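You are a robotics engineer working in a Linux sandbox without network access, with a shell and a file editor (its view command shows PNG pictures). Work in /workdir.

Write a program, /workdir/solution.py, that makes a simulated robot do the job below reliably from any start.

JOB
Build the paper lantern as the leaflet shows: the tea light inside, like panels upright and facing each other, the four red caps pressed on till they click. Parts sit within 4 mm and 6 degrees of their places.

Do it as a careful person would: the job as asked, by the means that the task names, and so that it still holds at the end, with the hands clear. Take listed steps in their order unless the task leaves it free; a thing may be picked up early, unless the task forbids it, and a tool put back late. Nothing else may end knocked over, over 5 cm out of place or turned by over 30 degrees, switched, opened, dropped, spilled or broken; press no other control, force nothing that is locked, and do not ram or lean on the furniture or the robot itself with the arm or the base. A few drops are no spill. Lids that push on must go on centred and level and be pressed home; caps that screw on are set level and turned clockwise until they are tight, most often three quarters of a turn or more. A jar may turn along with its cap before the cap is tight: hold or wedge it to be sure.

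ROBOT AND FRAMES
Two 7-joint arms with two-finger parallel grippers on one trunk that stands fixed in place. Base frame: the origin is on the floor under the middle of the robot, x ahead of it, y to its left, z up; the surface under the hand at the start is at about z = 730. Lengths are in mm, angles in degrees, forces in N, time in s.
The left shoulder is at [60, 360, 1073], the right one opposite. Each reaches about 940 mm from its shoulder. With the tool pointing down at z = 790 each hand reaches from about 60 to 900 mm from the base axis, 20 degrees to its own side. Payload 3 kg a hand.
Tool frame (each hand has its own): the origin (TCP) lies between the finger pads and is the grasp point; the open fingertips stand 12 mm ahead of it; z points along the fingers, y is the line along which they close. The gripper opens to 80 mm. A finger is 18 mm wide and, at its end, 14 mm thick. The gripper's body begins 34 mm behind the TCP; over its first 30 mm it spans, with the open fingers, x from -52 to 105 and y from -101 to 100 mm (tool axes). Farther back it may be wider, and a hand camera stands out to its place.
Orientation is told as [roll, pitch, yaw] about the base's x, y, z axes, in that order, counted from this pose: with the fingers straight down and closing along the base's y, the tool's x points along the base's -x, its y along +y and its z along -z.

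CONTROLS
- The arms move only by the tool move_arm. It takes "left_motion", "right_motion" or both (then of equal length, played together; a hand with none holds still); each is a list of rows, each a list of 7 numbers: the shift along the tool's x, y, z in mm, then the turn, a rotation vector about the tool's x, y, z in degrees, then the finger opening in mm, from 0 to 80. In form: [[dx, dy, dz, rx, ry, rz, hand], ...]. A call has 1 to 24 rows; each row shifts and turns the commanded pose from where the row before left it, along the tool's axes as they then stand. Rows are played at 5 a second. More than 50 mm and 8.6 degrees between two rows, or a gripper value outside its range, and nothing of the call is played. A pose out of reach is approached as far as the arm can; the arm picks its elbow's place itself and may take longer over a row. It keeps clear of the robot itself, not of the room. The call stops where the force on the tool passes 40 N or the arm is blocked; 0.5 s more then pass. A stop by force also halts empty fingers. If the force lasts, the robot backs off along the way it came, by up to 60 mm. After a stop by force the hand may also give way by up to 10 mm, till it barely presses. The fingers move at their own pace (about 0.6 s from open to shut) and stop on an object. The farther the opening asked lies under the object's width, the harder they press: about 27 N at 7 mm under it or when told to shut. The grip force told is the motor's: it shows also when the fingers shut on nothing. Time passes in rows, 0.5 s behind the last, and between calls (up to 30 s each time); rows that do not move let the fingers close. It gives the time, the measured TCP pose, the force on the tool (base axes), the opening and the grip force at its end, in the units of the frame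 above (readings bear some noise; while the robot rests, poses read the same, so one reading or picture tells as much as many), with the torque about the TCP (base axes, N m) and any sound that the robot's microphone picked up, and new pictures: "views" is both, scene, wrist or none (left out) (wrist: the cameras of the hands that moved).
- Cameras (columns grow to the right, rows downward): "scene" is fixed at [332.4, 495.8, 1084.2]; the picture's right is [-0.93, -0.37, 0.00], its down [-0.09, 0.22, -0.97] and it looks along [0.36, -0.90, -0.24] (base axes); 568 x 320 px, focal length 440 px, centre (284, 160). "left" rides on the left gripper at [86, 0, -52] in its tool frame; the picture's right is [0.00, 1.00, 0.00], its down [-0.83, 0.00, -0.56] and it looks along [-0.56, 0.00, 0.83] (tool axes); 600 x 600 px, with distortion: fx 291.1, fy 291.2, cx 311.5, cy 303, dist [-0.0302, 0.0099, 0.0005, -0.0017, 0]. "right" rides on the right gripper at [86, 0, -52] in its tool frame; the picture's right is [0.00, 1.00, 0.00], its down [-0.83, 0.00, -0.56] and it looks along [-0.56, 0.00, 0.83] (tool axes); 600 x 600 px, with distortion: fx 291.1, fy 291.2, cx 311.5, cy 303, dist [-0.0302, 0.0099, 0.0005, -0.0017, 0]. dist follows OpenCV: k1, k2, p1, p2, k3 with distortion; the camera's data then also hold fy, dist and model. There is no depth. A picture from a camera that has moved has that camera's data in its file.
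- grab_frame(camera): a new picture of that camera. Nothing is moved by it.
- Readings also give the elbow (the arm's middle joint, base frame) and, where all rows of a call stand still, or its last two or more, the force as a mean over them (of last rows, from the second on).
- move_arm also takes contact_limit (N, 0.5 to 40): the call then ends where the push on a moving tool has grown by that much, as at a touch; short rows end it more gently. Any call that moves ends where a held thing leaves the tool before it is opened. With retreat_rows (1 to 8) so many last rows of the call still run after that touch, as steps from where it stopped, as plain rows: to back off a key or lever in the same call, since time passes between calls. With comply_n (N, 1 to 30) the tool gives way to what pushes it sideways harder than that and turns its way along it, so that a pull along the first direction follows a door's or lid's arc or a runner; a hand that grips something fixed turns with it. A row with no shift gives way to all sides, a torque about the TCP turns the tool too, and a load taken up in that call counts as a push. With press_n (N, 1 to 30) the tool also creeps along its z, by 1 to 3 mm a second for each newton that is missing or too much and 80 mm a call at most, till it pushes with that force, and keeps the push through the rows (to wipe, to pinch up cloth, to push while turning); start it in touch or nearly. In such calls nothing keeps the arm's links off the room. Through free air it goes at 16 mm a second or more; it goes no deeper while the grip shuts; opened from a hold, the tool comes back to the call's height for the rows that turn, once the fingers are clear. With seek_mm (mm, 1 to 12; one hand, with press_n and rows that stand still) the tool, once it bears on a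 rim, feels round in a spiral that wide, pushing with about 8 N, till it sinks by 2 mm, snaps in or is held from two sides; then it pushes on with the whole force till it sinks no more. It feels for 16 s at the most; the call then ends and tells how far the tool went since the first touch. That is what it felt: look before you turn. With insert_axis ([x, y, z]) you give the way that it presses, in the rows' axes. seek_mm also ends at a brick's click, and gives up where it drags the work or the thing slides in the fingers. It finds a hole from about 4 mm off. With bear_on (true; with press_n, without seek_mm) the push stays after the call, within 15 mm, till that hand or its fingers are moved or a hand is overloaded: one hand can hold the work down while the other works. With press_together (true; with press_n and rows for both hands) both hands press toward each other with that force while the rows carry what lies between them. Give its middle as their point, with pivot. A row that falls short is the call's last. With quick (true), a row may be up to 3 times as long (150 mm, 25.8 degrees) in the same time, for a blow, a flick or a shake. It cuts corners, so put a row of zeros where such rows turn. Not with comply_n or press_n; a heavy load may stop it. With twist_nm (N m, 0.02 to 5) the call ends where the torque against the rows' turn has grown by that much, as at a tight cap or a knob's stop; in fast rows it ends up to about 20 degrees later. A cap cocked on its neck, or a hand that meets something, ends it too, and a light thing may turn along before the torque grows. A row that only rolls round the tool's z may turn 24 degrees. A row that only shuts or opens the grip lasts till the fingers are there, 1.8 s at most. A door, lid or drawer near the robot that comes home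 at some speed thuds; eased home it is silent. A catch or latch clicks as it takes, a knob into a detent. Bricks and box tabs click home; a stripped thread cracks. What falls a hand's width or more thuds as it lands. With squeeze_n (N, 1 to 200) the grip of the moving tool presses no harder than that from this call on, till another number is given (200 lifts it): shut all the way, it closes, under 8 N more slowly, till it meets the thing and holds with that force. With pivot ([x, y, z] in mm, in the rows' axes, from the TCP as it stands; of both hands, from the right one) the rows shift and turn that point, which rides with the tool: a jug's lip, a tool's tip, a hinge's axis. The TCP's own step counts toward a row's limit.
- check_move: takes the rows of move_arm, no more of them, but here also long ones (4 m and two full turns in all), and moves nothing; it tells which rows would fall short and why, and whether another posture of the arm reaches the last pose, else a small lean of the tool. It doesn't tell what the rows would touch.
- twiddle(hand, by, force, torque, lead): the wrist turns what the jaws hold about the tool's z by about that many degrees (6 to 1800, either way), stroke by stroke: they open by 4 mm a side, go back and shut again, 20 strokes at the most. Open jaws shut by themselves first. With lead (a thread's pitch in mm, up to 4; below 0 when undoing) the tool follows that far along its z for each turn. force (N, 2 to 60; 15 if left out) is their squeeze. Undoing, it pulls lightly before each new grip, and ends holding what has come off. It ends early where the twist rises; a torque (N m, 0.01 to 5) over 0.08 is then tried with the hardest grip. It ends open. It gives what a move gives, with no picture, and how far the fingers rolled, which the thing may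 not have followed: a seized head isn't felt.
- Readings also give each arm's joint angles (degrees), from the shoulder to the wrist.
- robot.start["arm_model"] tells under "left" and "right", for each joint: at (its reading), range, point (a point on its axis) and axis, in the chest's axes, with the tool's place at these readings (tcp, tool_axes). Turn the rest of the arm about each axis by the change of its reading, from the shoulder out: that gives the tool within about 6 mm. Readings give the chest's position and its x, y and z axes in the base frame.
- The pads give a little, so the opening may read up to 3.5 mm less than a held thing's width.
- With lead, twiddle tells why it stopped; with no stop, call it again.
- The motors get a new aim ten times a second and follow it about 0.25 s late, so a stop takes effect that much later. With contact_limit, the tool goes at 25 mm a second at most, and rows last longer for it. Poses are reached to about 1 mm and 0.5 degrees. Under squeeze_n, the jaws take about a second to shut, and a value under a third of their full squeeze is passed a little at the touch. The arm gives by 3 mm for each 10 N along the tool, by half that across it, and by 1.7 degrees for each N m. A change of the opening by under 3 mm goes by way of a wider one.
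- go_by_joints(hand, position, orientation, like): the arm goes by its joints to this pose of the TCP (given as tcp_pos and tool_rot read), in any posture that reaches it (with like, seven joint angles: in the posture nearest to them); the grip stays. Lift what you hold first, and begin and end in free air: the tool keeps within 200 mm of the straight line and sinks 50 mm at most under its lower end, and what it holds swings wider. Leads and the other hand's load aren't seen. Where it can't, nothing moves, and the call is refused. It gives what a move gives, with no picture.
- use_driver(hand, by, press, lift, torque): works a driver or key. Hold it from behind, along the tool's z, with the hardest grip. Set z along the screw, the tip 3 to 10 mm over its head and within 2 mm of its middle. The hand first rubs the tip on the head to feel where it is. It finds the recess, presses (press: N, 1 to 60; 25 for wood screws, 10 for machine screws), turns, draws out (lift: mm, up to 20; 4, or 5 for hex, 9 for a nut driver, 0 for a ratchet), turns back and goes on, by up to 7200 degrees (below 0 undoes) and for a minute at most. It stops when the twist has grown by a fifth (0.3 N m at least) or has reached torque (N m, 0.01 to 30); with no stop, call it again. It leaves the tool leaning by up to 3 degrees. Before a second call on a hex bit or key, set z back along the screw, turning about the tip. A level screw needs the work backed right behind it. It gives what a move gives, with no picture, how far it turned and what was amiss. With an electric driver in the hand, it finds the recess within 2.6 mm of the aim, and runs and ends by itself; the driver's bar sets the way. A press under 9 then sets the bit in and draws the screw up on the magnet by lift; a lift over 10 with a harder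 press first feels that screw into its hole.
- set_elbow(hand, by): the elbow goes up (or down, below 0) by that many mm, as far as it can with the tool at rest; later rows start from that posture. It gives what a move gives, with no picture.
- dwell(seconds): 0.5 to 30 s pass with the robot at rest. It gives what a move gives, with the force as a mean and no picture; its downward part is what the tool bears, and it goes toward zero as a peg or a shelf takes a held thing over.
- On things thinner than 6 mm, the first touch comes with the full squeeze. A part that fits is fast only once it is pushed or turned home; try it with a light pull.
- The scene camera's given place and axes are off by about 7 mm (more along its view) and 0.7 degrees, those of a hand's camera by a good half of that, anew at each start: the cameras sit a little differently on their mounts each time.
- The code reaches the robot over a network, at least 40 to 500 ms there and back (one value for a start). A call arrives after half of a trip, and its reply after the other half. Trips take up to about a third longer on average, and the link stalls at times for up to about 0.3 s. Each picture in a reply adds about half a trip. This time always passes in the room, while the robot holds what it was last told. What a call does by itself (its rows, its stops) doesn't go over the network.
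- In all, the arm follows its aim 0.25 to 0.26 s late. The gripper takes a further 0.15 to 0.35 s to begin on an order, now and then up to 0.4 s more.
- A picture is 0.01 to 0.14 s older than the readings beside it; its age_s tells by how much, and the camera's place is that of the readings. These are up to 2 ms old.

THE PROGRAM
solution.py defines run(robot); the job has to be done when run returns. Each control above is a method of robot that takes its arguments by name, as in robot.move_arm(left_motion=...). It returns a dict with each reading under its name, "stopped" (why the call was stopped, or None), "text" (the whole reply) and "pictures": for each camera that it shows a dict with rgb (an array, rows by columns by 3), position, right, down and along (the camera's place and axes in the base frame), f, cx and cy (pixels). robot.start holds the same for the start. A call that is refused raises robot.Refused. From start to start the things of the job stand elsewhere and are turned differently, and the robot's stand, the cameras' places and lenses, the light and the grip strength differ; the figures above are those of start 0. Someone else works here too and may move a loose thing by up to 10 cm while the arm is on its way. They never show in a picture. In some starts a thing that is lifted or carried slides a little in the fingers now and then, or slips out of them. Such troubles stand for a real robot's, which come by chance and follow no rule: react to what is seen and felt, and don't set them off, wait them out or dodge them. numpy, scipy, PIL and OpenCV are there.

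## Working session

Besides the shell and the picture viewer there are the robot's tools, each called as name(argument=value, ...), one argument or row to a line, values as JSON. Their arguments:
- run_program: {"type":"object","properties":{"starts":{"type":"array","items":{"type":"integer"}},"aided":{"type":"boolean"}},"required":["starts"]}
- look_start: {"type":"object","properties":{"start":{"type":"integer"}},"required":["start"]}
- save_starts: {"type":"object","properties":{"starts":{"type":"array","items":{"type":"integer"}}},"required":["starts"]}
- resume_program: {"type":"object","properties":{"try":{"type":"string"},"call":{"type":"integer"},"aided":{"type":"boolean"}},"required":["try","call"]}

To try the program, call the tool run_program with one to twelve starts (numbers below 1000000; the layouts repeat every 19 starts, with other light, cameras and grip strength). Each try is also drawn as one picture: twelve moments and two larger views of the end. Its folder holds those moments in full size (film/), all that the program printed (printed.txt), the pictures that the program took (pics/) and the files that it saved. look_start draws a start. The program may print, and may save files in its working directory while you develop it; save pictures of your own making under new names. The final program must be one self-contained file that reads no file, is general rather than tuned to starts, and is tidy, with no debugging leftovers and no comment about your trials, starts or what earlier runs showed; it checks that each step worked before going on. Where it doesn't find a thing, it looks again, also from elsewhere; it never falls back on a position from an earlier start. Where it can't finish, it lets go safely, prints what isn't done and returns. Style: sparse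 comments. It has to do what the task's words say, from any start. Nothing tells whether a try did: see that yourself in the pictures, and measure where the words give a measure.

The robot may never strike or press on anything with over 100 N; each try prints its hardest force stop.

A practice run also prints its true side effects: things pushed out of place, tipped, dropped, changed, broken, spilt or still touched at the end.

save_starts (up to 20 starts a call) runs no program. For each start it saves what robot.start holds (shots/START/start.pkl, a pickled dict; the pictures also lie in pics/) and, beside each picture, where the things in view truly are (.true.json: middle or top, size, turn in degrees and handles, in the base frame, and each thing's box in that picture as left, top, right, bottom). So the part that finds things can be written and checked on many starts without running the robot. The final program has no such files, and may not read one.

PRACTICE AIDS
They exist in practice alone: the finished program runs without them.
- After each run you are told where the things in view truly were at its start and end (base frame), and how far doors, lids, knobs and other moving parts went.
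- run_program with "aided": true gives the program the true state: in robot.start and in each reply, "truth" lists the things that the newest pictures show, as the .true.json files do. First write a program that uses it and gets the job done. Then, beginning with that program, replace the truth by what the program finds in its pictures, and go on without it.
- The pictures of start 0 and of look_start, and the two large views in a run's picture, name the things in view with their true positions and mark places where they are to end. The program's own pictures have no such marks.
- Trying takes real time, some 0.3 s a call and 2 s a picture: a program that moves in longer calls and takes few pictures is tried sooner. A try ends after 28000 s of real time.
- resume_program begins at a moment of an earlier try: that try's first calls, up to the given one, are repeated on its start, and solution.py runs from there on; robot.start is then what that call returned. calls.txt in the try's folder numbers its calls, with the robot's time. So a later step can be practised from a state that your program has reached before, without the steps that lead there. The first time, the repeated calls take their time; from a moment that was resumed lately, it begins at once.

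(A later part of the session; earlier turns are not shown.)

run_program(
  starts=[7,1,0,3],
)

```text
start 7: the program ran to its end; ended at 657 s after 488 calls; force stops 0; side effects: none; picture: runs/007_start7/film.png
truly, at the start (base frame, mm): battery tea light middle [562.0, -527.0, 757.0], turned -31.0 degrees; lantern post middle [597.0, -135.0, 813.0], turned -90.0 degrees; lantern post middle [649.0, -135.0, 813.0], turned -90.0 degrees; lantern post middle [701.0, -135.0, 813.0], turned -90.0 degrees; lantern post middle [753.0, -135.0, 813.0], turned -90.0 degrees; red blossom paper panel middle [581.0, -15.0, 793.0], turned -90.0 degrees; red blossom paper panel middle [697.0, -15.0, 793.0], turned -90.0 degrees; blue wave paper panel middle [639.0, -15.0, 793.0], turned -90.0 degrees; blue wave paper panel middle [755.0, -15.0, 793.0], turned -90.0 degrees; lantern top frame middle [675.0, -540.0, 755.0], turned -90.0 degrees; red lantern cap middle [444.0, -159.0, 739.0], turned -77.0 degrees; red lantern cap middle [601.0, -221.0, 748.0], turned 121.0 degrees; red lantern cap middle [561.0, -184.0, 748.0], turned 131.0 degrees; red lantern cap middle [513.0, -196.0, 748.0], turned -158.0 degrees
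truly, at the end (base frame, mm): lantern post middle [654.0, -228.0, 819.0], turned -90.0 degrees; lantern post middle [758.0, -228.0, 819.0], turned -90.0 degrees; lantern post middle [654.0, -332.0, 819.0], turned -90.0 degrees; lantern post middle [758.0, -331.0, 819.0], turned -90.0 degrees; red blossom paper panel middle [758.0, -280.0, 819.0], turned -90.0 degrees; red blossom paper panel middle [653.0, -280.0, 819.0], turned -90.0 degrees; blue wave paper panel middle [706.0, -228.0, 819.0], turned -180.0 degrees; blue wave paper panel middle [706.0, -332.0, 819.0], turned -180.0 degrees; lantern top frame middle [706.0, -280.0, 879.0], turned 0.0 degrees; red lantern cap middle [758.0, -227.0, 892.0], turned -94.0 degrees; red lantern cap middle [654.0, -228.0, 894.0], turned 135.0 degrees; red lantern cap middle [758.0, -331.0, 894.0], turned 115.0 degrees; red lantern cap middle [654.0, -332.0, 892.0], turned -173.0 degrees

start 1: the program ran to its end; ended at 831 s after 463 calls; force stops 0; side effects: none; picture: runs/007_start1/film.png
truly, at the start (base frame, mm): battery tea light middle [518.0, -354.0, 757.0], turned 106.0 degrees; lantern post middle [597.0, -35.0, 813.0], turned -90.0 degrees; lantern post middle [649.0, -35.0, 813.0], turned -90.0 degrees; lantern post middle [701.0, -35.0, 813.0], turned -90.0 degrees; lantern post middle [753.0, -35.0, 813.0], turned -90.0 degrees; red blossom paper panel middle [581.0, 85.0, 793.0], turned -90.0 degrees; red blossom paper panel middle [697.0, 85.0, 793.0], turned -90.0 degrees; blue wave paper panel middle [639.0, 85.0, 793.0], turned -90.0 degrees; blue wave paper panel middle [755.0, 85.0, 793.0], turned -90.0 degrees; lantern top frame middle [675.0, -440.0, 755.0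], turned -90.0 degrees; red lantern cap middle [577.0, -223.0, 748.0], turned 44.0 degrees; red lantern cap middle [443.0, -156.0, 739.0], turned 17.0 degrees; red lantern cap middle [597.0, -168.0, 748.0], turned -22.0 degrees; red lantern cap middle [594.0, -349.0, 748.0], turned 144.0 degrees; lantern base middle [705.0, -180.0, 755.0], turned -90.0 degrees
truly, at the end (base frame, mm): battery tea light middle [705.0, -180.0, 783.0], turned 121.0 degrees; lantern post middle [653.0, -127.0, 819.0], turned -90.0 degrees; lantern post middle [757.0, -127.0, 819.0], turned -90.0 degrees; lantern post middle [653.0, -232.0, 819.0], turned -90.0 degrees; lantern post middle [757.0, -231.0, 819.0], turned -90.0 degrees; red blossom paper panel middle [757.0, -180.0, 819.0], turned -90.0 degrees; red blossom paper panel middle [653.0, -179.0, 819.0], turned -90.0 degrees; blue wave paper panel middle [705.0, -231.0, 819.0], turned -180.0 degrees; blue wave paper panel middle [619.0, 182.0, 747.0], turned -163.0 degrees; lantern top frame middle [675.0, -440.0, 755.0], turned -90.0 degrees; red lantern cap middle [577.0, -223.0, 748.0], turned 44.0 degrees; red lantern cap middle [443.0, -156.0, 739.0], turned 17.0 degrees; red lantern cap middle [597.0, -168.0, 748.0], turned -22.0 degrees; red lantern cap middle [594.0, -349.0, 748.0], turned 144.0 degrees; lantern base middle [705.0, -180.0, 755.0], turned -90.0 degrees; lantern board middle [772.0, -180.0, 744.0], turned -90.0 degrees
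the blossom panel has shifted
the blossom panel is not where it was
the blossom panel is not where it was
the wave panel slipped out of the fingers
the wave panel has shifted
the wave panel is not where it was
the wave panel was not found
the wave panel is not where it was
the wave panel was not found
the wave panel was not found
Not finished: the wave panel was not found

start 0: the program ran to its end; ended at 749 s after 531 calls; force stops 0; side effects: none; picture: runs/007_start0/film.png
truly, at the start (base frame, mm): battery tea light middle [579.0, -303.0, 757.0], turned 91.0 degrees; lantern post middle [646.0, -135.0, 813.0], turned -90.0 degrees; lantern post middle [698.0, -135.0, 813.0], turned -90.0 degrees; lantern post middle [750.0, -135.0, 813.0], turned -90.0 degrees; lantern post middle [802.0, -135.0, 813.0], turned -90.0 degrees; red blossom paper panel middle [631.0, -15.0, 793.0], turned -90.0 degrees; red blossom paper panel middle [747.0, -15.0, 793.0], turned -90.0 degrees; blue wave paper panel middle [689.0, -15.0, 793.0], turned -90.0 degrees; blue wave paper panel middle [805.0, -15.0, 793.0], turned -90.0 degrees; lantern top frame middle [725.0, -540.0, 755.0], turned -90.0 degrees; red lantern cap middle [717.0, -178.0, 748.0], turned -175.0 degrees; red lantern cap middle [817.0, -530.0, 748.0], turned 94.0 degrees; red lantern cap middle [758.0, -441.0, 748.0], turned 86.0 degrees; red lantern cap middle [620.0, -544.0, 748.0], turned -69.0 degrees; lantern base middle [754.0, -280.0, 755.0], turned -90.0 degrees; lantern board middle [822.0, -280.0, 744.0], turned -90.0 degrees
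truly, at the end (base frame, mm): lantern post middle [703.0, -228.0, 819.0], turned -90.0 degrees; lantern post middle [807.0, -332.0, 819.0], turned -90.0 degrees; lantern post middle [807.0, -228.0, 819.0], turned -89.0 degrees; lantern post middle [703.0, -332.0, 819.0], turned -90.0 degrees; red blossom paper panel middle [807.0, -280.0, 819.0], turned -91.0 degrees; red blossom paper panel middle [703.0, -280.0, 819.0], turned -90.0 degrees; blue wave paper panel middle [755.0, -331.0, 819.0], turned -180.0 degrees; blue wave paper panel middle [755.0, -228.0, 819.0], turned -180.0 degrees; lantern top frame middle [755.0, -280.0, 879.0], turned 0.0 degrees; red lantern cap middle [808.0, -227.0, 892.0], turned 121.0 degrees; red lantern cap middle [807.0, -332.0, 892.0], turned 112.0 degrees; red lantern cap middle [703.0, -332.0, 892.0], turned 25.0 degrees; red lantern cap middle [703.0, -228.0, 893.0], turned -42.0 degrees
the blossom panel has shifted
the blossom panel is not where it was

start 3: the program ran to its end; ended at 935 s after 532 calls; force stops 0; side effects: none; picture: runs/007_start3/film.png
truly, at the start (base frame, mm): battery tea light middle [593.0, -40.0, 757.0], turned -176.0 degrees; lantern post middle [646.0, -35.0, 813.0], turned -90.0 degrees; lantern post middle [698.0, -35.0, 813.0], turned -90.0 degrees; lantern post middle [750.0, -35.0, 813.0], turned -90.0 degrees; lantern post middle [802.0, -35.0, 813.0], turned -90.0 degrees; red blossom paper panel middle [631.0, 85.0, 793.0], turned -90.0 degrees; red blossom paper panel middle [747.0, 85.0, 793.0], turned -90.0 degrees; blue wave paper panel middle [689.0, 85.0, 793.0], turned -90.0 degrees; blue wave paper panel middle [805.0, 85.0, 793.0], turned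 -90.0 degrees; lantern top frame middle [725.0, -440.0, 755.0], turned -90.0 degrees; red lantern cap middle [570.0, 4.0, 748.0], turned -85.0 degrees; red lantern cap middle [761.0, -317.0, 748.0], turned 37.0 degrees; red lantern cap middle [827.0, -81.0, 748.0], turned 34.0 degrees; red lantern cap middle [856.0, -294.0, 748.0], turned 124.0 degrees; lantern base middle [754.0, -180.0, 755.0], turned -90.0 degrees; lantern board middle [822.0, -180.0, 744.0], turned -90.0 degrees
truly, at the end (base frame, mm): battery tea light middle [756.0, -180.0, 783.0], turned -175.0 degrees; lantern post middle [807.0, -128.0, 819.0], turned -90.0 degrees; lantern post middle [703.0, -128.0, 819.0], turned -90.0 degrees; lantern post middle [807.0, -232.0, 819.0], turned -90.0 degrees; lantern post middle [703.0, -232.0, 819.0], turned 90.0 degrees; red blossom paper panel middle [807.0, -180.0, 819.0], turned -90.0 degrees; red blossom paper panel middle [704.0, -180.0, 819.0], turned -90.0 degrees; blue wave paper panel middle [755.0, -232.0, 819.0], turned -180.0 degrees; blue wave paper panel middle [755.0, -128.0, 819.0], turned -180.0 degrees; lantern top frame middle [755.0, -180.0, 879.0], turned 0.0 degrees; red lantern cap middle [703.0, -128.0, 892.0], turned -101.0 degrees; red lantern cap middle [704.0, -232.0, 892.0], turned -23.0 degrees; red lantern cap middle [807.0, -231.0, 892.0], turned 26.0 degrees; red lantern cap middle [808.0, -127.0, 892.0], turned 155.0 degrees
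the cap is not where it was
```

```bash
cd /workdir; grep -v "refit\|search\|print" runs/007_start1/log.txt | cut -c1-190 | sed -n 4,150p
```

```text
45 73s [[base (0.0 0.0 0.0 0.0 0.0 0.0)] [post (-108.2 145.1 -5.6 0.0 -0.0 0.3)] [post (-56.1 145.0 -5.4 0.0 -0.1 -0.2)] [post (-4.0 145.1 -5.5 0.1 -0.1 -0.3)] [post (48.1 145.3 -5.6 0.3 -0.
46 73s PICK tea light right 0.28 (519.2 -353.1 760.1 -0.6 0.6 -0.6) 51 (705.2 -179.0 785.5 0.0 -0.0 15.1)
57 118s gripped 34.80 [-1.00 -0.10 -0.90] (0.6 0.3 -0.2 -0.1 -0.2 0.2)
61 124s hold tea light (-1.8 1.2 0.4 0.3 -0.6 0.0) 0.69 0.69 34.80
66 131s aligned (0.3 0.1 10.5 0.1 0.3 -0.1) [0.10 0.10 0.00]
67 134s sunk (0.7 -0.3 -0.2 0.1 -0.0 -0.1) [-0.30 -0.30 3.40]
70 138s LEFT tea light (-1.1 -1.0 1.2 0.1 0.6 -0.0) True
71 138s PICK post right 1.12 (753.0 -34.0 856.9 0.3 -0.0 0.3) 33 (757.3 -230.9 862.5 0.0 -0.0 0.1)
82 154s gripped 19.60 [-0.10 0.40 0.10] (0.4 -0.1 0.3 0.1 0.2 0.1)
86 159s hold post (-0.4 1.0 -0.2 0.1 -0.0 0.0) 0.87 0.87 19.60
88 162s aligned (0.0 -0.2 23.3 -0.1 -0.2 0.1) [-0.40 0.30 -1.20]
89 165s sunk (-0.7 0.4 3.7 -0.1 0.1 0.1) [0.80 -0.30 -0.10]
90 168s sunk (-0.8 0.2 0.1 -0.1 0.3 0.1) [-1.60 -0.20 5.30]
93 172s LEFT post (0.2 -0.1 -0.3 -0.0 0.2 0.0) True
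94 172s PICK post right 1.21 (700.8 -34.0 857.0 0.1 -0.1 -0.2) 33 (653.3 -231.1 862.5 0.0 -0.0 0.1)
105 188s gripped 19.70 [0.20 0.90 -0.30] (-0.4 -0.3 -0.1 -0.1 0.2 -0.1)
109 194s hold post (-0.0 -0.0 0.3 -0.3 -0.3 0.1) 0.84 0.84 19.70
111 198s aligned (0.0 -0.1 23.3 0.2 -0.0 0.2) [-0.10 0.20 0.10]
112 201s sunk (0.1 0.4 2.4 0.2 -0.0 0.2) [0.40 0.50 -0.60]
113 204s sunk (0.3 0.5 0.1 0.1 -0.1 0.2) [0.70 0.30 5.90]
116 208s LEFT post (-0.7 -0.0 1.1 0.0 -0.0 -0.0) True
117 208s PICK post right 1.44 (648.7 -34.1 857.1 0.0 -0.1 -0.1) 33 (757.1 -126.9 862.5 0.0 -0.0 0.1)
133 229s gripped 20.00 [0.20 0.10 1.00] (0.3 -0.3 0.1 -0.1 -0.1 -0.1)
137 234s hold post (-0.4 0.0 0.5 0.1 0.3 -0.1) 0.86 0.86 20.00
139 237s aligned (0.5 0.1 23.3 -0.2 0.4 0.2) [-0.50 0.10 -0.30]
140 240s sunk (-0.2 -0.0 2.5 -0.2 0.4 0.2) [-0.30 -0.20 0.60]
141 243s sunk (-0.3 -0.1 0.1 -0.2 0.5 0.2) [-1.80 -0.30 5.30]
144 247s LEFT post (0.4 -0.4 -0.4 -0.1 0.1 0.1) True
145 247s PICK post right 1.58 (596.7 -34.2 856.9 0.0 -0.0 0.4) 33 (653.1 -127.1 862.5 0.0 -0.0 0.1)
155 262s gripped 19.70 [0.20 1.20 -0.20] (0.1 -0.2 -0.1 0.2 0.2 -0.4)
159 267s hold post (0.4 -0.0 0.2 -0.6 0.1 -0.1) 0.84 0.84 19.70
167 277s aligned (-0.9 -0.2 22.2 0.2 0.2 -0.2) [-0.50 0.60 0.20]
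168 280s sunk (-0.7 0.2 1.1 0.2 0.2 -0.2) [0.00 -0.30 0.30]
169 282s sunk (-0.3 0.6 0.0 0.1 0.3 -0.2) [-1.00 -0.40 4.50]
172 287s LEFT post (0.0 0.2 0.6 0.0 0.3 -0.1) True
173 287s PICK blossom panel right 4.09 (695.6 86.1 843.5 -0.0 -1.1 89.6) 17 (653.1 -179.0 869.5 0.0 -0.0 89.4)
176 292s TROUBLE the blossom panel has shifted
177 292s PICK blossom panel right 4.18 (699.9 85.5 843.5 -0.0 -1.4 90.0) 17 (653.1 -179.0 869.5 0.0 -0.0 89.4)
182 297s TROUBLE the blossom panel is not where it was
186 302s PICK blossom panel right 4.60 (699.8 85.9 843.4 -0.2 -0.4 90.0) 17 (653.1 -179.0 869.5 0.0 -0.0 89.4)
191 309s TROUBLE the blossom panel is not where it was
195 314s PICK blossom panel right 5.56 (700.0 86.4 843.3 -0.0 0.2 90.0) 17 (653.1 -179.0 869.5 0.0 -0.0 89.4)
205 329s gripped 3.10 [-1.60 0.20 0.20] (0.1 0.1 -0.5 -0.2 0.3 -0.2)
212 340s hold blossom panel (1.2 0.2 -0.3 -0.1 -0.8 -0.4) 0.86 0.86 3.10
220 350s aligned (0.2 0.2 113.1 0.2 0.3 0.1) [-0.20 0.10 -0.70]
221 353s sunk (-0.1 0.1 92.2 0.3 0.3 0.1) [0.50 1.00 -0.30]
223 360s sunk (0.2 -0.2 0.4 0.2 0.1 0.3) [-2.10 -0.90 4.80]
226 364s LEFT blossom panel (-0.1 -1.0 0.4 -0.4 0.1 0.3) True
229 369s PICK blossom panel right 4.30 (583.0 85.6 843.5 -0.0 2.2 89.5) 17 (757.7 -179.1 869.5 0.0 0.0 90.1)
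241 385s gripped 3.20 [-0.10 -0.40 1.20] (-1.0 -0.3 -0.0 -0.2 -0.1 0.1)
248 396s hold blossom panel (1.1 -0.2 0.1 0.0 -0.2 -0.1) 0.83 0.83 3.20
254 404s aligned (0.2 -0.2 113.1 -0.0 0.2 0.0) [0.00 -0.10 -0.80]
255 407s sunk (0.3 0.6 92.4 -0.0 0.2 0.0) [0.60 0.10 -0.30]
257 414s sunk (-0.2 0.3 4.0 0.1 0.1 0.0) [-1.50 -1.30 5.40]
258 417s sunk (0.1 0.3 4.0 -0.0 0.1 0.0) [-0.60 -0.20 3.90]
261 422s hold blossom panel (0.3 0.1 4.0 -0.3 -0.4 -0.3) 0.74 0.85 3.10
268 431s aligned (-0.2 -0.3 112.7 0.3 -0.2 0.3) [-0.20 0.40 0.30]
269 434s sunk (0.2 0.3 92.3 0.3 -0.2 0.3) [-1.20 -0.20 0.30]
271 441s sunk (-0.3 -0.9 0.2 -0.0 -0.3 0.3) [-1.60 -0.90 4.90]
274 445s LEFT blossom panel (-0.1 -0.9 0.1 -0.6 0.2 0.1) True
277 451s PICK wave panel left 35.71 (757.4 86.6 843.7 -15.1 2.0 -89.9) 17 (705.6 -127.0 869.5 -0.0 -15.0 -0.1)
290 468s gripped 3.50 [-0.10 -0.60 0.90] (0.4 0.2 -0.1 -0.2 0.4 -0.1)
293 474s   reply: heard: thud | stopped in row 14 (left hand): the held thing left the tool; the commanded pose is now the measured one
294 475s TROUBLE the wave panel slipped out of the fingers
303 490s PICK wave panel right 30.76 (875.5 -395.7 845.1 2.4 -12.5 -0.1) 17 (691.2 -231.0 869.5 0.0 -15.0 0.1)
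306 496s TROUBLE the wave panel has shifted
307 496s PICK wave panel right 31.82 (880.8 -394.5 845.1 1.8 -12.6 -0.3) 17 (691.2 -231.0 869.5 0.0 -15.0 0.1)
312 501s TROUBLE the wave panel is not where it was
345 583s TROUBLE the wave panel was not found
352 599s PICK wave panel right 2.48 (641.2 85.8 843.5 -0.0 2.2 90.0) 17 (705.2 -231.0 869.5 0.0 -0.0 0.1)
369 621s gripped 3.30 [-1.90 -0.10 0.40] (-0.0 0.3 -0.2 -0.2 -0.0 0.2)
376 633s hold wave panel (0.2 -0.3 0.0 -0.0 -0.2 -0.0) 0.85 0.85 3.30
386 645s aligned (0.3 0.2 113.0 0.0 0.2 0.1) [0.50 0.20 -0.30]
387 648s sunk (0.1 0.1 91.6 0.0 0.2 0.1) [-0.10 0.20 -0.40]
389 656s sunk (0.4 0.3 -0.1 -0.1 0.1 0.1) [-1.40 0.00 3.70]
392 660s LEFT wave panel (-0.1 -0.8 0.4 -0.4 0.2 0.0) True
395 665s PICK wave panel right 40.23 (873.3 -394.0 845.5 1.6 -12.2 -0.4) 17 (579.7 57.8 843.5 15.0 0.0 90.1)
400 671s TROUBLE the wave panel is not where it was
433 754s TROUBLE the wave panel was not found
463 831s TROUBLE the wave panel was not found
463 831s end; cpu 169.50
```

View /workdir/runs/007_start1/film.png

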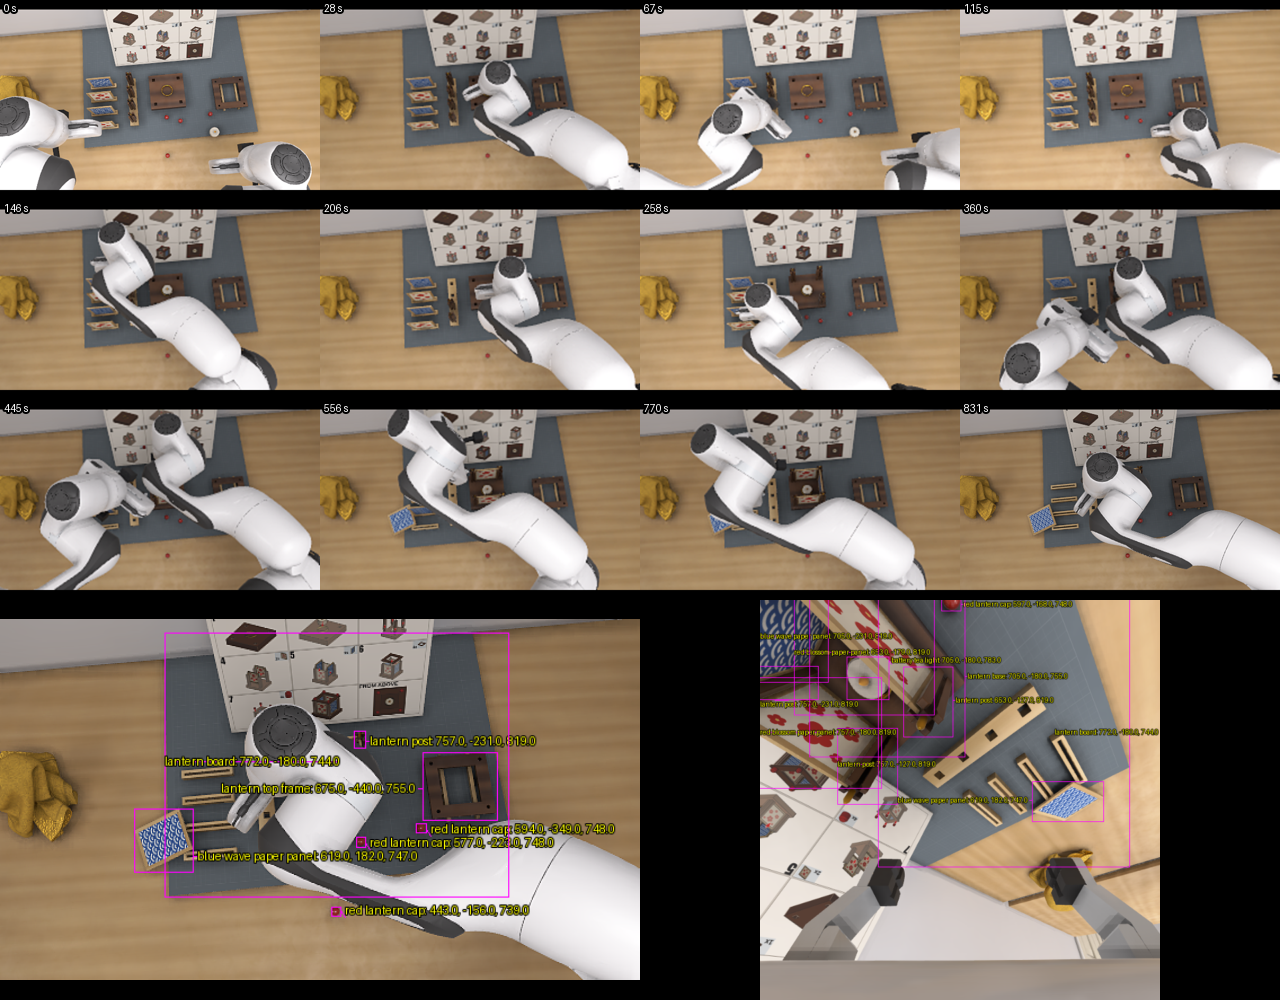

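```bash
cd /workdir && cat > tmp/rep.py <<'E'
import pickle,sys,numpy as np
def load(d):
    f=open(d+'/replies.pkl','rb'); R=[]
    while True:
        try: R.append(pickle.load(f))
        except EOFError: return R
if __name__=='__main__':
    R=load(sys.argv[1]); off=int(sys.argv[4]) if len(sys.argv)>4 else 0
    for i in range(int(sys.argv[2]),int(sys.argv[3])+1):
        n,kw,r=R[i-off]
        if n!='move_arm': print(i,n); continue
        s='left' if 'left_motion' in kw else 'right'
        rows=np.array(kw[s+'_motion'])
        print(i,s,len(rows),rows[:,:3].sum(0).round(1),rows[-1,6],{k:v for k,v in kw.items() if 'motion' not in k and 'axis' not in k},r.get('t'),r.get(s+'_tcp_pos'),r.get(s+'_tool_rot'),'F',r.get(s+'_wrist_force'),'gap',r.get(s+'_finger_gap'),r.get(s+'_gripper_force'),(r.get('stopped') or '')[:60], 'CLICK' if 'click' in r['text'] else '')
E
python3 tmp/rep.py runs/007_start1 288 295; python3 - <<'E'
import sys; sys.path.insert(0,'/workdir/tmp')
from rep import *
R=load('/workdir/runs/007_start1'); print(np.array(R[293][1]['left_motion']).round(1)); print(R[293][2]['text'])
E
for s in 7 0 3; do echo == $s; grep -A14 "PICK cap\|PICK top" runs/007_start$s/log.txt | grep -v "refit" | cut -c1-170 | tail -75 | head -42; done | head -120
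```

```text
288 left 1 [ 0.2 -0.9  0.3] 17.0 {'comply_n': 5} 465.1 [756.1, 85.4, 843.4] [-2.3, -15.2, -89.0] F [-0.5, -0.5, 0.5] gap 16.9 0.1  
289 left 1 [ 0.4  1.2 -0.5] 17.0 {'comply_n': 5} 466.1 [757.6, 86.3, 843.5] [-2.3, -15.2, -89.0] F [0.2, -0.7, 0.9] gap 16.9 0.0  
290 left 3 [0. 0. 0.] 0.0 {} 468.0 [757.5, 86.3, 843.7] [-2.2, -14.7, -89.1] F [-0.1, -0.6, 0.9] gap 3.5 43.9  
291 left 5 [ -6.3  -0.9 -24.2] 0.0 {} 469.8 [758.3, 85.2, 869.3] [-2.2, -14.7, -89.0] F [0.0, -0.5, 0.1] gap 3.5 43.9  
292 check_move
293 left 22 [-142.  -169.1 -107. ] 0.0 {} 473.8 [729.3, -30.1, 1024.3] [-0.8, -10.0, -40.8] F [0.3, -2.0, 0.3] gap 0.0 34.0 stopped in row 14 (left hand): the held thing left the tool; 
294 left 3 [0. 0. 0.] 0.0 {} 475.2 [730.5, -27.5, 1023.8] [-0.7, -10.0, -40.8] F [0.1, 0.4, 0.0] gap 0.0 33.8  
295 check_move
[[ -9.8  -1.4 -37.5   0.   -0.   -0.    0. ]
 [ -9.8  -1.4 -37.5   0.    0.    0.    0. ]
 [ -9.8  -1.4 -37.5   0.    0.    0.    0. ]
 [ -9.8  -1.4 -37.5   0.    0.    0.    0. ]
 [  0.    0.    0.    0.    0.    0.    0. ]
 [-14.6  -3.9   4.   -1.3   1.   -6.2   0. ]
 [-14.2  -5.5   3.6  -1.4   0.8  -6.2   0. ]
 [-13.5  -7.1   3.3  -1.5   0.7  -6.2   0. ]
 [-12.7  -8.6   2.9  -1.5   0.5  -6.2   0. ]
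 [-11.7 -10.    2.6  -1.6   0.3  -6.2   0. ]
 [-10.6 -11.3   2.2  -1.6   0.1  -6.2   0. ]
 [ -9.3 -12.4   1.9  -1.6  -0.   -6.2   0. ]
 [ -7.9 -13.4   1.5  -1.6  -0.2  -6.2   0. ]
 [ -6.4 -14.2   1.2  -1.5  -0.4  -6.2   0. ]
 [ -4.8 -14.9   0.8  -1.5  -0.6  -6.2   0. ]
 [ -3.1 -15.3   0.5  -1.4  -0.7  -6.2   0. ]
 [ -1.4 -15.6   0.1  -1.3  -0.9  -6.2   0. ]
 [  0.3 -15.6  -0.3  -1.2  -1.   -6.2   0. ]
 [  1.9 -15.5  -0.6  -1.1  -1.1  -6.2   0. ]
 [  0.    0.    0.    0.    0.    0.    0. ]
 [  5.2   0.   19.3   0.    0.    0.    0. ]
 [  0.    0.    0.    0.    0.    0.    0. ]]
t: 473.8
left_tcp_pos: [729.3, -30.1, 1024.3]
left_tool_rot: [-0.8, -10.0, -40.8]
left_wrist_force: [0.3, -2.0, 0.3]
left_wrist_torque: [0.12, -0.04, -0.05]
left_finger_gap: 0.0
left_gripper_force: 34.0
left_joint angles: [10.5, 42.5, 28.7, 70.1, -18.6, 62.2, -2.6]
left_elbow: [313.3, 272.2, 1252.8]
right_tcp_pos: [408.8, -430.3, 1072.4]
right_tool_rot: [-0.1, 0.1, -0.3]
right_wrist_force: [0.2, -0.1, 0.1]
right_wrist_torque: [0.09, 0.02, -0.04]
right_finger_gap: 17.0
right_gripper_force: 0.0
right_joint angles: [-38.0, -38.0, 24.5, 151.0, 16.2, 65.3, -24.9]
right_elbow: [-22.0, -250.1, 1365.2]
left joints allow a turn about the tool's z of: [220.0, -130.0]
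chest position: [-0.2, -1.0, 1073.0]
chest axes: [[1.0, -0.0002, 0.0001], [0.0002, 1.0, 0.0008], [-0.0001, -0.0008, 1.0]]
heard: thud
stopped in row 14 (left hand): the held thing left the tool; the commanded pose is now the measured one
== 7
320 444s PICK top frame right 2.31 (622.4 -539.5 757.2 0.2 -0.2 -89.8) 39 (705.4 -331.8 881.3 0.0 -0.0 0.1)
330 456s gripped 25.60 [0.20 0.00 1.00] (0.1 0.4 -0.5 0.0 0.1 -0.1)
334 462s hold top frame (-0.6 0.2 0.1 0.4 -0.1 0.0) 0.76 0.76 25.60
336 465s aligned (-0.1 0.3 20.2 -0.0 0.3 0.0) [0.40 0.30 -0.30]
337 468s sunk (0.0 0.0 0.1 -0.0 0.1 0.0) [-0.40 0.30 2.00]
338 470s sunk (0.1 -0.2 0.1 -0.1 0.1 0.1) [-0.60 -0.40 4.60]
341 474s LEFT top frame (-0.7 -0.8 -0.2 0.1 0.1 0.1) True
342 474s PICK cap right 29.66 (601.1 -220.3 754.7 0.8 -25.6 -0.3) 30.40 (653.0 -226.8 898.8 6.5 -24.1 15.0)
352 489s gripped 17.20 [0.50 -0.70 -0.50] (-0.1 -0.1 -0.2 0.4 0.2 0.1)
356 494s hold cap (0.9 -0.1 -1.1 0.0 -0.5 0.0) 0.77 0.77 17.20
362 499s aligned (-0.4 -0.3 11.7 -0.1 0.1 0.1) [0.60 -0.30 -0.40]
363 502s   reply: heard: snap
363 502s sunk (0.4 0.6 1.0 0.0 -0.1 0.1) [-0.30 0.50 3.70]
364 504s cap 10 118.88 [-0.10 -0.50 7.70]
365 506s cap 15 118.77 [-1.10 -0.60 13.90]
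366 507s cap 20 117.67 [-0.70 -0.80 18.50]
367 509s cap 25 117.56 [-2.20 -0.80 24.00]
368 511s cap 30 117.56 [-3.20 -0.30 31.30]
371 515s LEFT cap (-0.4 0.4 1.0 -0.5 -0.4 -0.1) True
372 515s PICK cap right 0.40 (561.1 -183.3 752.1 0.2 -0.7 14.7) 30.40 (757.7 -330.8 896.1 0.0 -0.0 0.0)
388 531s gripped 16.90 [1.00 0.60 0.10] (-0.2 -0.4 0.2 0.0 0.3 0.1)
392 536s hold cap (0.6 0.3 -1.4 0.0 7.6 0.0) 0.82 0.86 16.90
399 543s aligned (-0.4 -0.0 12.2 -0.1 -0.0 0.2) [0.30 1.00 0.40]
400 546s sunk (0.3 0.4 2.0 -0.1 -0.0 0.2) [-0.40 0.00 4.30]
401 548s cap 10 119.94 [-1.90 -1.00 10.70]
402 549s cap 15 119.84 [-3.00 -0.30 15.30]
403 551s cap 20 119.83 [-2.80 -1.00 20.10]
404 553s cap 25 119.73 [-3.00 -1.70 26.20]
405 555s cap 30 119.73 [-3.90 -2.40 31.10]
406 557s   reply: heard: pop
408 559s LEFT cap (0.2 0.6 1.0 -0.2 0.0 0.0) True
409 559s PICK cap right 0.36 (513.3 -195.3 752.1 0.3 -0.5 15.5) 30.40 (652.8 -330.6 896.1 0.0 -0.0 0.0)
419 570s gripped 17.20 [-0.60 0.80 0.80] (-0.2 0.2 0.4 -0.2 -0.1 0.1)
423 576s hold cap (3.8 -0.1 -3.0 0.0 -0.1 0.0) 0.72 0.76 17.20
431 583s aligned (1.0 0.8 12.4 -0.0 -0.0 -0.1) [-0.20 0.00 -0.50]
432 586s sunk (1.1 0.9 11.2 -0.0 -0.2 -0.1) [0.50 0.40 5.70]
434 587s hold cap (-0.3 0.1 0.2 0.0 -0.2 0.0) 0.74 0.74 17.20
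442 594s aligned (-0.7 -0.3 11.3 -0.0 -0.2 -0.1) [0.10 -0.30 0.00]
443 597s   reply: heard: snap
443 597s sunk (0.1 0.7 2.4 0.1 -0.2 -0.1) [-0.30 0.30 3.80]
444 599s cap 10 120.29 [-1.20 -0.20 8.70]
445 600s cap 15 120.30 [-2.30 -0.10 15.30]
== 0
99 173s PICK cap right 13.03 (716.1 -178.3 754.2 5.8 -2.4 89.7) 30.40 (609.0 -220.5 754.0 1.3 -4.8 15.2)
110 188s gripped 17.40 [0.30 -1.20 -0.30] (0.8 -0.6 -0.4 -0.2 0.4 0.2)
114 195s hold cap (5.7 -0.4 0.7 0.0 -7.2 0.0) 0.27 0.84 17.30
116 197s aligned (0.4 0.2 3.0 0.0 0.2 -0.3) [0.00 -0.10 -1.30]
117 200s sunk (0.5 0.0 1.9 0.0 0.1 -0.3) [-1.40 -0.60 4.80]
120 204s LEFT cap (1.1 0.6 1.1 -0.2 -0.1 -0.0) True
121 204s PICK post right 0.63 (801.7 -135.0 857.5 0.2 -0.1 0.1) 33 (702.3 -332.2 863.0 0.0 -0.0 0.2)
132 216s gripped 19.60 [0.10 0.20 0.00] (0.2 0.0 0.2 0.2 0.0 0.1)
136 222s hold post (-0.8 0.4 -0.3 -0.0 0.0 -0.1) 0.79 0.79 19.60
144 230s aligned (-0.6 0.2 23.4 -0.1 0.1 -0.1) [-0.10 -0.40 -1.10]
--
390 560s PICK top frame right 2.33 (671.8 -540.3 758.1 0.3 -0.1 -89.9) 39 (754.5 -333.1 882.0 0.0 -0.0 0.2)
399 571s gripped 25.50 [0.20 -0.70 0.60] (-0.3 -0.0 -0.1 0.0 0.0 0.4)
403 578s hold top frame (0.7 0.2 0.3 -0.0 -0.4 -0.4) 0.73 0.80 25.50
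408 583s aligned (0.1 0.2 20.1 0.0 -0.1 0.0) [0.40 0.40 0.00]
409 586s sunk (0.2 0.4 -0.0 -0.1 -0.1 0.0) [-0.50 0.80 1.50]
410 589s sunk (0.3 -0.1 -0.0 -0.1 -0.1 0.0) [0.00 -0.10 5.70]
413 592s LEFT top frame (0.0 0.2 -0.1 -0.1 -0.0 0.0) True
414 592s PICK cap right 2.87 (817.0 -529.7 753.1 0.1 -0.6 -14.2) 30.40 (806.6 -331.8 896.8 0.0 -0.0 0.0)
424 603s gripped 17.10 [0.20 0.90 0.40] (0.0 -0.1 0.7 -0.3 0.0 0.2)
428 608s hold cap (-0.7 0.1 0.0 0.0 0.2 0.0) 0.84 0.84 17.10
436 616s aligned (0.3 -0.6 11.6 -0.1 0.2 0.1) [0.50 -0.50 -0.20]
437 619s   reply: heard: snap
437 619s sunk (0.5 -0.3 -0.1 -0.0 0.1 0.1) [0.70 0.40 5.90]
438 620s cap 10 117.93 [-0.90 0.90 10.30]
439 622s cap 15 117.83 [-0.60 -0.10 14.90]
440 624s cap 20 117.64 [-1.80 -0.70 20.00]
441 626s cap 25 116.44 [-2.60 -1.00 25.30]
442 628s cap 30 116.44 [-1.80 -0.80 29.30]
443 630s   reply: heard: pop
444 632s   reply: heard: snap
--
446 632s PICK cap right 2.29 (757.8 -440.9 753.3 -0.3 -0.8 60.2) 30.40 (702.1 -332.1 896.8 0.0 -0.0 0.0)
455 643s gripped 16.90 [0.30 -0.80 0.50] (0.1 -0.0 0.7 -0.4 0.3 0.0)
459 649s hold cap (0.3 0.1 0.0 0.0 0.0 0.0) 0.84 0.84 16.90
464 654s aligned (-0.1 -0.2 11.8 -0.1 -0.2 -0.4) [0.00 -0.30 0.20]
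465 656s   reply: heard: snap
465 656s sunk (0.3 0.4 0.2 -0.2 -0.2 -0.3) [-0.20 -0.60 4.00]
466 658s cap 10 118.14 [-1.00 -1.20 9.80]
467 660s cap 15 118.03 [-1.50 -0.30 14.80]
468 662s   reply: heard: pop
468 662s cap 20 117.63 [-0.90 -0.20 20.10]
== 3
125 255s search cap (847.8 -35.6 738.6 0.0 0.0 0.0) (848.9 -34.4 740.5 -0.3 -0.7 -0.3) 0.91
126 255s PICK post right 1.07 (750.2 -35.2 856.9 -0.1 -0.0 -0.1) 33 (805.7 -232.7 862.6 -0.0 -0.0 -0.1)
135 277s gripped 19.50 [-0.10 -0.80 -0.70] (0.1 -0.3 -0.6 -0.1 0.3 0.2)
139 283s hold post (-1.9 0.1 0.9 0.1 0.5 0.0) 0.78 0.78 19.50
142 288s aligned (0.3 0.2 23.1 0.1 0.1 -0.1) [0.00 0.10 0.90]
143 291s sunk (0.3 0.1 2.5 0.1 0.1 -0.1) [-0.20 0.20 -1.20]
144 294s sunk (0.2 0.1 -0.1 0.1 -0.1 -0.1) [-0.80 1.60 3.70]
147 299s LEFT post (0.5 0.3 -0.8 -0.0 0.3 0.0) True
148 299s PICK cap right 73.40 (848.7 -34.3 759.0 26.1 -25.4 213.1) 30.40 (608.9 -120.4 757.1 -0.1 -35.0 179.9)
160 326s gripped 17.10 [0.00 0.30 0.20] (-0.3 0.2 0.2 -0.1 -0.1 0.0)
164 333s hold cap (1.3 0.5 -0.0 0.0 0.5 0.0) 0.84 0.84 17.10
166 337s aligned (-0.3 -0.0 3.8 0.1 0.1 -0.3) [0.40 0.90 0.00]
167 340s sunk (-0.4 -0.3 2.0 0.0 0.2 -0.3) [-0.60 -0.10 3.70]
170 344s LEFT cap (1.0 0.9 1.8 -0.1 1.1 0.1) True
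171 344s PICK post right 1.44 (698.2 -35.0 856.9 -0.1 -0.0 -0.2) 33 (701.9 -128.6 862.6 -0.0 -0.0 -0.1)
183 366s gripped 19.70 [-0.10 0.20 0.20] (0.1 -0.4 -0.4 0.0 0.3 0.0)
187 371s hold post (-0.1 -0.5 0.5 -0.1 0.2 0.1) 0.81 0.81 19.70
189 375s aligned (-0.2 -0.1 22.9 -0.0 0.1 0.1) [-0.20 0.10 0.10]
--
399 713s PICK top frame right 2.80 (670.4 -440.6 757.8 0.1 0.0 -90.1) 39 (754.2 -233.4 881.6 -0.0 -0.0 -0.1)
408 728s gripped 25.40 [-0.70 0.10 -0.20] (0.3 -0.2 0.1 0.1 -0.0 -0.2)
412 735s hold top frame (0.2 0.1 0.1 -0.0 -0.1 0.2) 0.78 0.78 25.40
415 740s aligned (0.3 -0.1 19.9 0.2 -0.1 -0.0) [-0.70 -0.10 -0.10]
416 743s sunk (0.3 -0.1 0.1 -0.1 -0.2 -0.0) [0.80 1.00 2.10]
417 746s sunk (0.4 -0.4 -0.2 -0.1 -0.1 -0.0) [-0.60 -0.50 4.30]
420 750s LEFT top frame (0.4 -0.0 -0.0 -0.0 -0.0 0.0) True
421 750s PICK cap right 2.71 (759.8 -317.5 752.7 -1.1 -1.4 75.3) 30.40 (701.7 -232.6 896.4 0.0 -0.0 15.0)
432 766s gripped 17.50 [0.20 -0.20 0.80] (-0.1 0.2 -0.2 0.1 -0.1 0.3)
436 773s hold cap (-0.1 -0.1 -0.8 0.0 -0.1 0.0) 0.78 0.78 17.50
439 778s aligned (0.2 0.2 11.6 0.3 0.1 0.1) [-0.50 -0.20 0.10]
440 781s   reply: heard: snap
440 781s sunk (0.5 0.0 0.2 0.1 0.1 -0.0) [0.00 -1.60 4.40]
441 783s cap 10 118.10 [-0.30 -0.40 8.90]
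```

```bash
cd /workdir && for s in 7 0 3; do echo == $s; sed -n '/PICK top/,$p' runs/007_start$s/log.txt | grep "PICK cap\|hold cap\|heard\|sunk\|cap 30\|cap 20\|LEFT\|TROUBLE" | cut -c1-150 | tail -n +5; done; grep -h "TROUBLE" -B4 runs/007_start3/log.txt runs/007_start0/log.txt | cut -c1-150; python3 tmp/rep.py runs/007_start0 436 445
```

```text
== 7
356 494s hold cap (0.9 -0.1 -1.1 0.0 -0.5 0.0) 0.77 0.77 17.20
363 502s   reply: heard: snap
363 502s sunk (0.4 0.6 1.0 0.0 -0.1 0.1) [-0.30 0.50 3.70]
366 507s cap 20 117.67 [-0.70 -0.80 18.50]
368 511s cap 30 117.56 [-3.20 -0.30 31.30]
371 515s LEFT cap (-0.4 0.4 1.0 -0.5 -0.4 -0.1) True
372 515s PICK cap right 0.40 (561.1 -183.3 752.1 0.2 -0.7 14.7) 30.40 (757.7 -330.8 896.1 0.0 -0.0 0.0)
392 536s hold cap (0.6 0.3 -1.4 0.0 7.6 0.0) 0.82 0.86 16.90
400 546s sunk (0.3 0.4 2.0 -0.1 -0.0 0.2) [-0.40 0.00 4.30]
403 551s cap 20 119.83 [-2.80 -1.00 20.10]
405 555s cap 30 119.73 [-3.90 -2.40 31.10]
406 557s   reply: heard: pop
408 559s LEFT cap (0.2 0.6 1.0 -0.2 0.0 0.0) True
409 559s PICK cap right 0.36 (513.3 -195.3 752.1 0.3 -0.5 15.5) 30.40 (652.8 -330.6 896.1 0.0 -0.0 0.0)
423 576s hold cap (3.8 -0.1 -3.0 0.0 -0.1 0.0) 0.72 0.76 17.20
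432 586s sunk (1.1 0.9 11.2 -0.0 -0.2 -0.1) [0.50 0.40 5.70]
434 587s hold cap (-0.3 0.1 0.2 0.0 -0.2 0.0) 0.74 0.74 17.20
443 597s   reply: heard: snap
443 597s sunk (0.1 0.7 2.4 0.1 -0.2 -0.1) [-0.30 0.30 3.80]
446 602s cap 20 120.30 [-3.40 -0.50 21.00]
448 606s cap 30 120.29 [-4.50 -1.20 29.20]
451 610s LEFT cap (0.1 -0.4 1.8 -0.0 0.2 0.0) True
452 610s PICK cap right 4.82 (443.9 -159.5 744.0 2.3 -0.9 30.3) 30.40 (757.8 -226.9 898.8 0.0 -0.0 15.0)
469 630s hold cap (1.7 -0.1 -2.0 0.0 6.6 0.0) 0.83 0.89 16.90
478 640s   reply: heard: snap
478 640s sunk (0.5 0.5 0.5 -0.1 -0.1 -0.0) [-1.30 1.00 5.70]
481 645s cap 20 118.12 [-1.50 0.00 20.80]
483 649s cap 30 117.21 [-1.60 -0.90 29.10]
486 653s LEFT cap (1.5 0.9 -0.5 0.4 -0.1 0.1) True
== 0
428 608s hold cap (-0.7 0.1 0.0 0.0 0.2 0.0) 0.84 0.84 17.10
437 619s   reply: heard: snap
437 619s sunk (0.5 -0.3 -0.1 -0.0 0.1 0.1) [0.70 0.40 5.90]
440 624s cap 20 117.64 [-1.80 -0.70 20.00]
442 628s cap 30 116.44 [-1.80 -0.80 29.30]
443 630s   reply: heard: pop
444 632s   reply: heard: snap
445 632s LEFT cap (0.9 -0.6 -1.1 0.7 -0.1 -0.1) True
446 632s PICK cap right 2.29 (757.8 -440.9 753.3 -0.3 -0.8 60.2) 30.40 (702.1 -332.1 896.8 0.0 -0.0 0.0)
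459 649s hold cap (0.3 0.1 0.0 0.0 0.0 0.0) 0.84 0.84 16.90
465 656s   reply: heard: snap
465 656s sunk (0.3 0.4 0.2 -0.2 -0.2 -0.3) [-0.20 -0.60 4.00]
468 662s   reply: heard: pop
468 662s cap 20 117.63 [-0.90 -0.20 20.10]
470 666s cap 30 116.33 [-3.20 -0.80 30.00]
471 668s   reply: heard: pop
472 670s   reply: heard: snap, snap
473 670s LEFT cap (-0.8 0.8 1.6 0.2 0.3 -0.1) True
474 670s PICK cap right 0.68 (620.7 -543.3 753.4 -2.0 -0.1 -15.1) 30.40 (702.1 -228.2 896.8 0.0 -0.0 15.0)
487 687s hold cap (0.3 0.0 0.7 0.0 -7.9 0.0) 0.73 0.81 17.20
492 694s sunk (0.5 -0.3 0.8 0.0 -0.1 0.2) [0.00 0.40 4.30]
493 696s   reply: heard: snap
495 700s cap 20 116.91 [-1.70 -0.10 20.90]
497 704s cap 30 116.71 [-3.80 -0.50 30.00]
500 707s LEFT cap (-0.7 0.3 2.2 0.2 0.7 -0.1) True
501 707s PICK cap right 0.23 (609.8 -219.6 753.9 -0.1 -0.2 15.2) 30.40 (806.8 -228.3 896.8 0.0 -0.0 15.0)
514 723s hold cap (-1.1 -0.1 1.5 0.0 0.2 0.0) 0.89 0.89 17.10
521 731s   reply: heard: snap
521 731s sunk (1.1 0.0 -0.3 0.0 0.1 -0.2) [-0.80 -0.30 4.50]
524 737s cap 20 116.15 [-1.20 0.10 18.80]
526 740s cap 30 114.85 [-3.40 -0.60 30.00]
529 744s LEFT cap (1.2 1.0 -0.3 -0.7 -0.1 -0.0) True
== 3
436 773s hold cap (-0.1 -0.1 -0.8 0.0 -0.1 0.0) 0.78 0.78 17.50
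440 781s   reply: heard: snap
440 781s sunk (0.5 0.0 0.2 0.1 0.1 -0.0) [0.00 -1.60 4.40]
443 787s cap 20 117.80 [-0.90 -0.40 18.60]
445 791s cap 30 117.70 [-4.40 -1.20 29.60]
448 796s LEFT cap (-0.8 0.1 1.8 -0.2 0.2 -0.1) True
449 796s PICK cap right 3.09 (569.6 3.3 753.3 1.7 -2.7 30.6) 30.40 (702.0 -128.3 897.6 0.0 -0.0 15.0)
465 820s hold cap (-0.3 0.3 -0.2 0.0 -7.0 0.0) 0.73 0.78 17.10
470 828s sunk (1.2 0.6 0.9 0.1 -0.0 -0.2) [0.50 0.00 4.20]
471 830s   reply: heard: snap
473 835s cap 20 117.27 [-1.10 0.30 20.30]
475 839s cap 30 116.67 [-3.60 -1.60 29.00]
478 844s LEFT cap (-0.9 0.0 1.8 0.4 0.5 -0.1) True
479 844s PICK cap right 0.70 (607.6 -121.3 754.2 0.1 -1.1 15.0) 30.40 (806.8 -232.4 896.4 0.0 -0.0 15.0)
493 865s hold cap (-2.7 -0.3 1.0 0.0 0.3 0.0) 0.81 0.81 16.90
496 871s   reply: heard: snap
496 871s sunk (0.9 -0.1 -0.2 -0.0 -0.1 -0.4) [-0.10 0.20 5.10]
499 877s cap 20 115.86 [-2.10 0.10 19.70]
501 882s cap 30 115.76 [-2.40 -1.00 29.50]
504 886s LEFT cap (0.7 0.5 0.2 -0.9 -0.1 0.1) True
505 886s PICK cap right 3.23 (606.9 -300.6 753.7 0.2 0.4 -0.2) 30.40 (806.7 -128.3 896.4 0.0 -0.0 15.0)
519 908s hold cap (-1.3 0.1 0.8 0.0 -0.1 0.0) 0.86 0.86 17.30
522 914s   reply: heard: snap
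522 914s sunk (0.0 -0.4 -0.0 0.0 -0.1 0.2) [0.50 -0.70 4.70]
525 920s cap 20 115.77 [-0.80 -0.50 20.00]
527 924s cap 30 115.68 [-3.00 -1.20 29.10]
528 927s   reply: heard: pop, pop
529 929s   reply: heard: snap, snap
530 929s LEFT cap (0.9 0.1 -0.6 -0.3 -0.2 -0.1) True
115 234s refit post (-0.0 -0.1 0.9 -0.1 0.1 0.5) 0.86
115 234s LEFT post (-0.1 -0.2 0.9 -0.1 0.1 0.5) True
116 234s PICK cap right 40.32 (826.3 -81.9 757.3 3.7 -11.4 105.0) 23.40 (608.8 -140.4 757.1 0.0 -0.0 14.9)
119 245s refit cap (2.6 5.8 0.0 0.0 0.0 0.0) 0.22
119 245s TROUBLE the cap is not where it was
--
197 298s refit post (0.1 0.0 0.9 -0.1 0.0 0.2) 0.85
197 298s LEFT post (0.1 -0.0 0.9 -0.1 0.0 0.2) True
198 298s PICK blossom panel right 4.75 (744.6 -16.0 844.0 1.0 -1.2 89.2) 17 (702.1 -280.1 870.0 0.0 0.0 90.0)
201 303s refit blossom panel (3.9 7.2 0.0 0.0 0.3 1.0) 0.59
201 303s TROUBLE the blossom panel has shifted
202 303s PICK blossom panel right 4.72 (748.8 -8.9 844.0 1.0 -0.9 90.2) 17 (702.1 -280.1 870.0 0.0 0.0 90.0)
205 304s refit blossom panel (-0.1 -7.2 -0.0 -0.0 0.1 0.1) 0.54
205 304s TROUBLE the blossom panel is not where it was
436 right 1 [-0.4 -0.1  0.9] 0.0 {'comply_n': 5} 616.1 [806.3, -332.3, 908.5] [-0.1, 0.0, 0.1] F [0.5, -0.5, -0.2] gap 17.1 27.3  
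437 right 10 [0. 0. 0.] 0.0 {'press_n': 5} 618.7 [806.4, -332.0, 896.8] [0.0, -0.1, 0.1] F [0.7, 0.4, 5.9] gap 17.1 27.1  
438 right 6 [0. 0. 0.] 0.0 {'press_n': 10} 620.5 [806.6, -332.1, 896.8] [0.0, -0.3, 0.1] F [-0.9, 0.9, 10.3] gap 17.1 27.5  
439 right 6 [0. 0. 0.] 0.0 {'press_n': 15} 622.4 [807.5, -332.1, 896.7] [-0.1, -0.5, 0.1] F [-0.6, -0.1, 14.9] gap 17.1 26.9  
440 right 6 [0. 0. 0.] 0.0 {'press_n': 20} 624.2 [807.9, -331.9, 896.5] [-0.3, -0.8, 0.1] F [-1.8, -0.7, 20.0] gap 16.8 27.1  
441 right 6 [0. 0. 0.] 0.0 {'press_n': 25} 626.0 [808.6, -331.8, 895.3] [-0.2, -0.8, 0.1] F [-2.6, -1.0, 25.3] gap 16.9 27.2  
442 right 6 [0. 0. 0.] 0.0 {'press_n': 30} 627.9 [808.5, -331.8, 895.3] [-0.1, -0.9, 0.0] F [-1.8, -0.8, 29.3] gap 16.8 27.5  
443 right 3 [0. 0. 0.] 30.4 {} 630.3 [809.3, -331.9, 895.5] [-0.1, -0.9, 0.0] F [-0.5, -0.2, -0.4] gap 30.6 0.0  
444 right 5 [ -0.7  -0.1 -44.1] 30.4 {} 631.9 [806.7, -331.9, 918.6] [-0.3, -0.3, 0.0] F [-0.3, -0.4, 0.2] gap 30.6 0.0  
445 grab_frame
```

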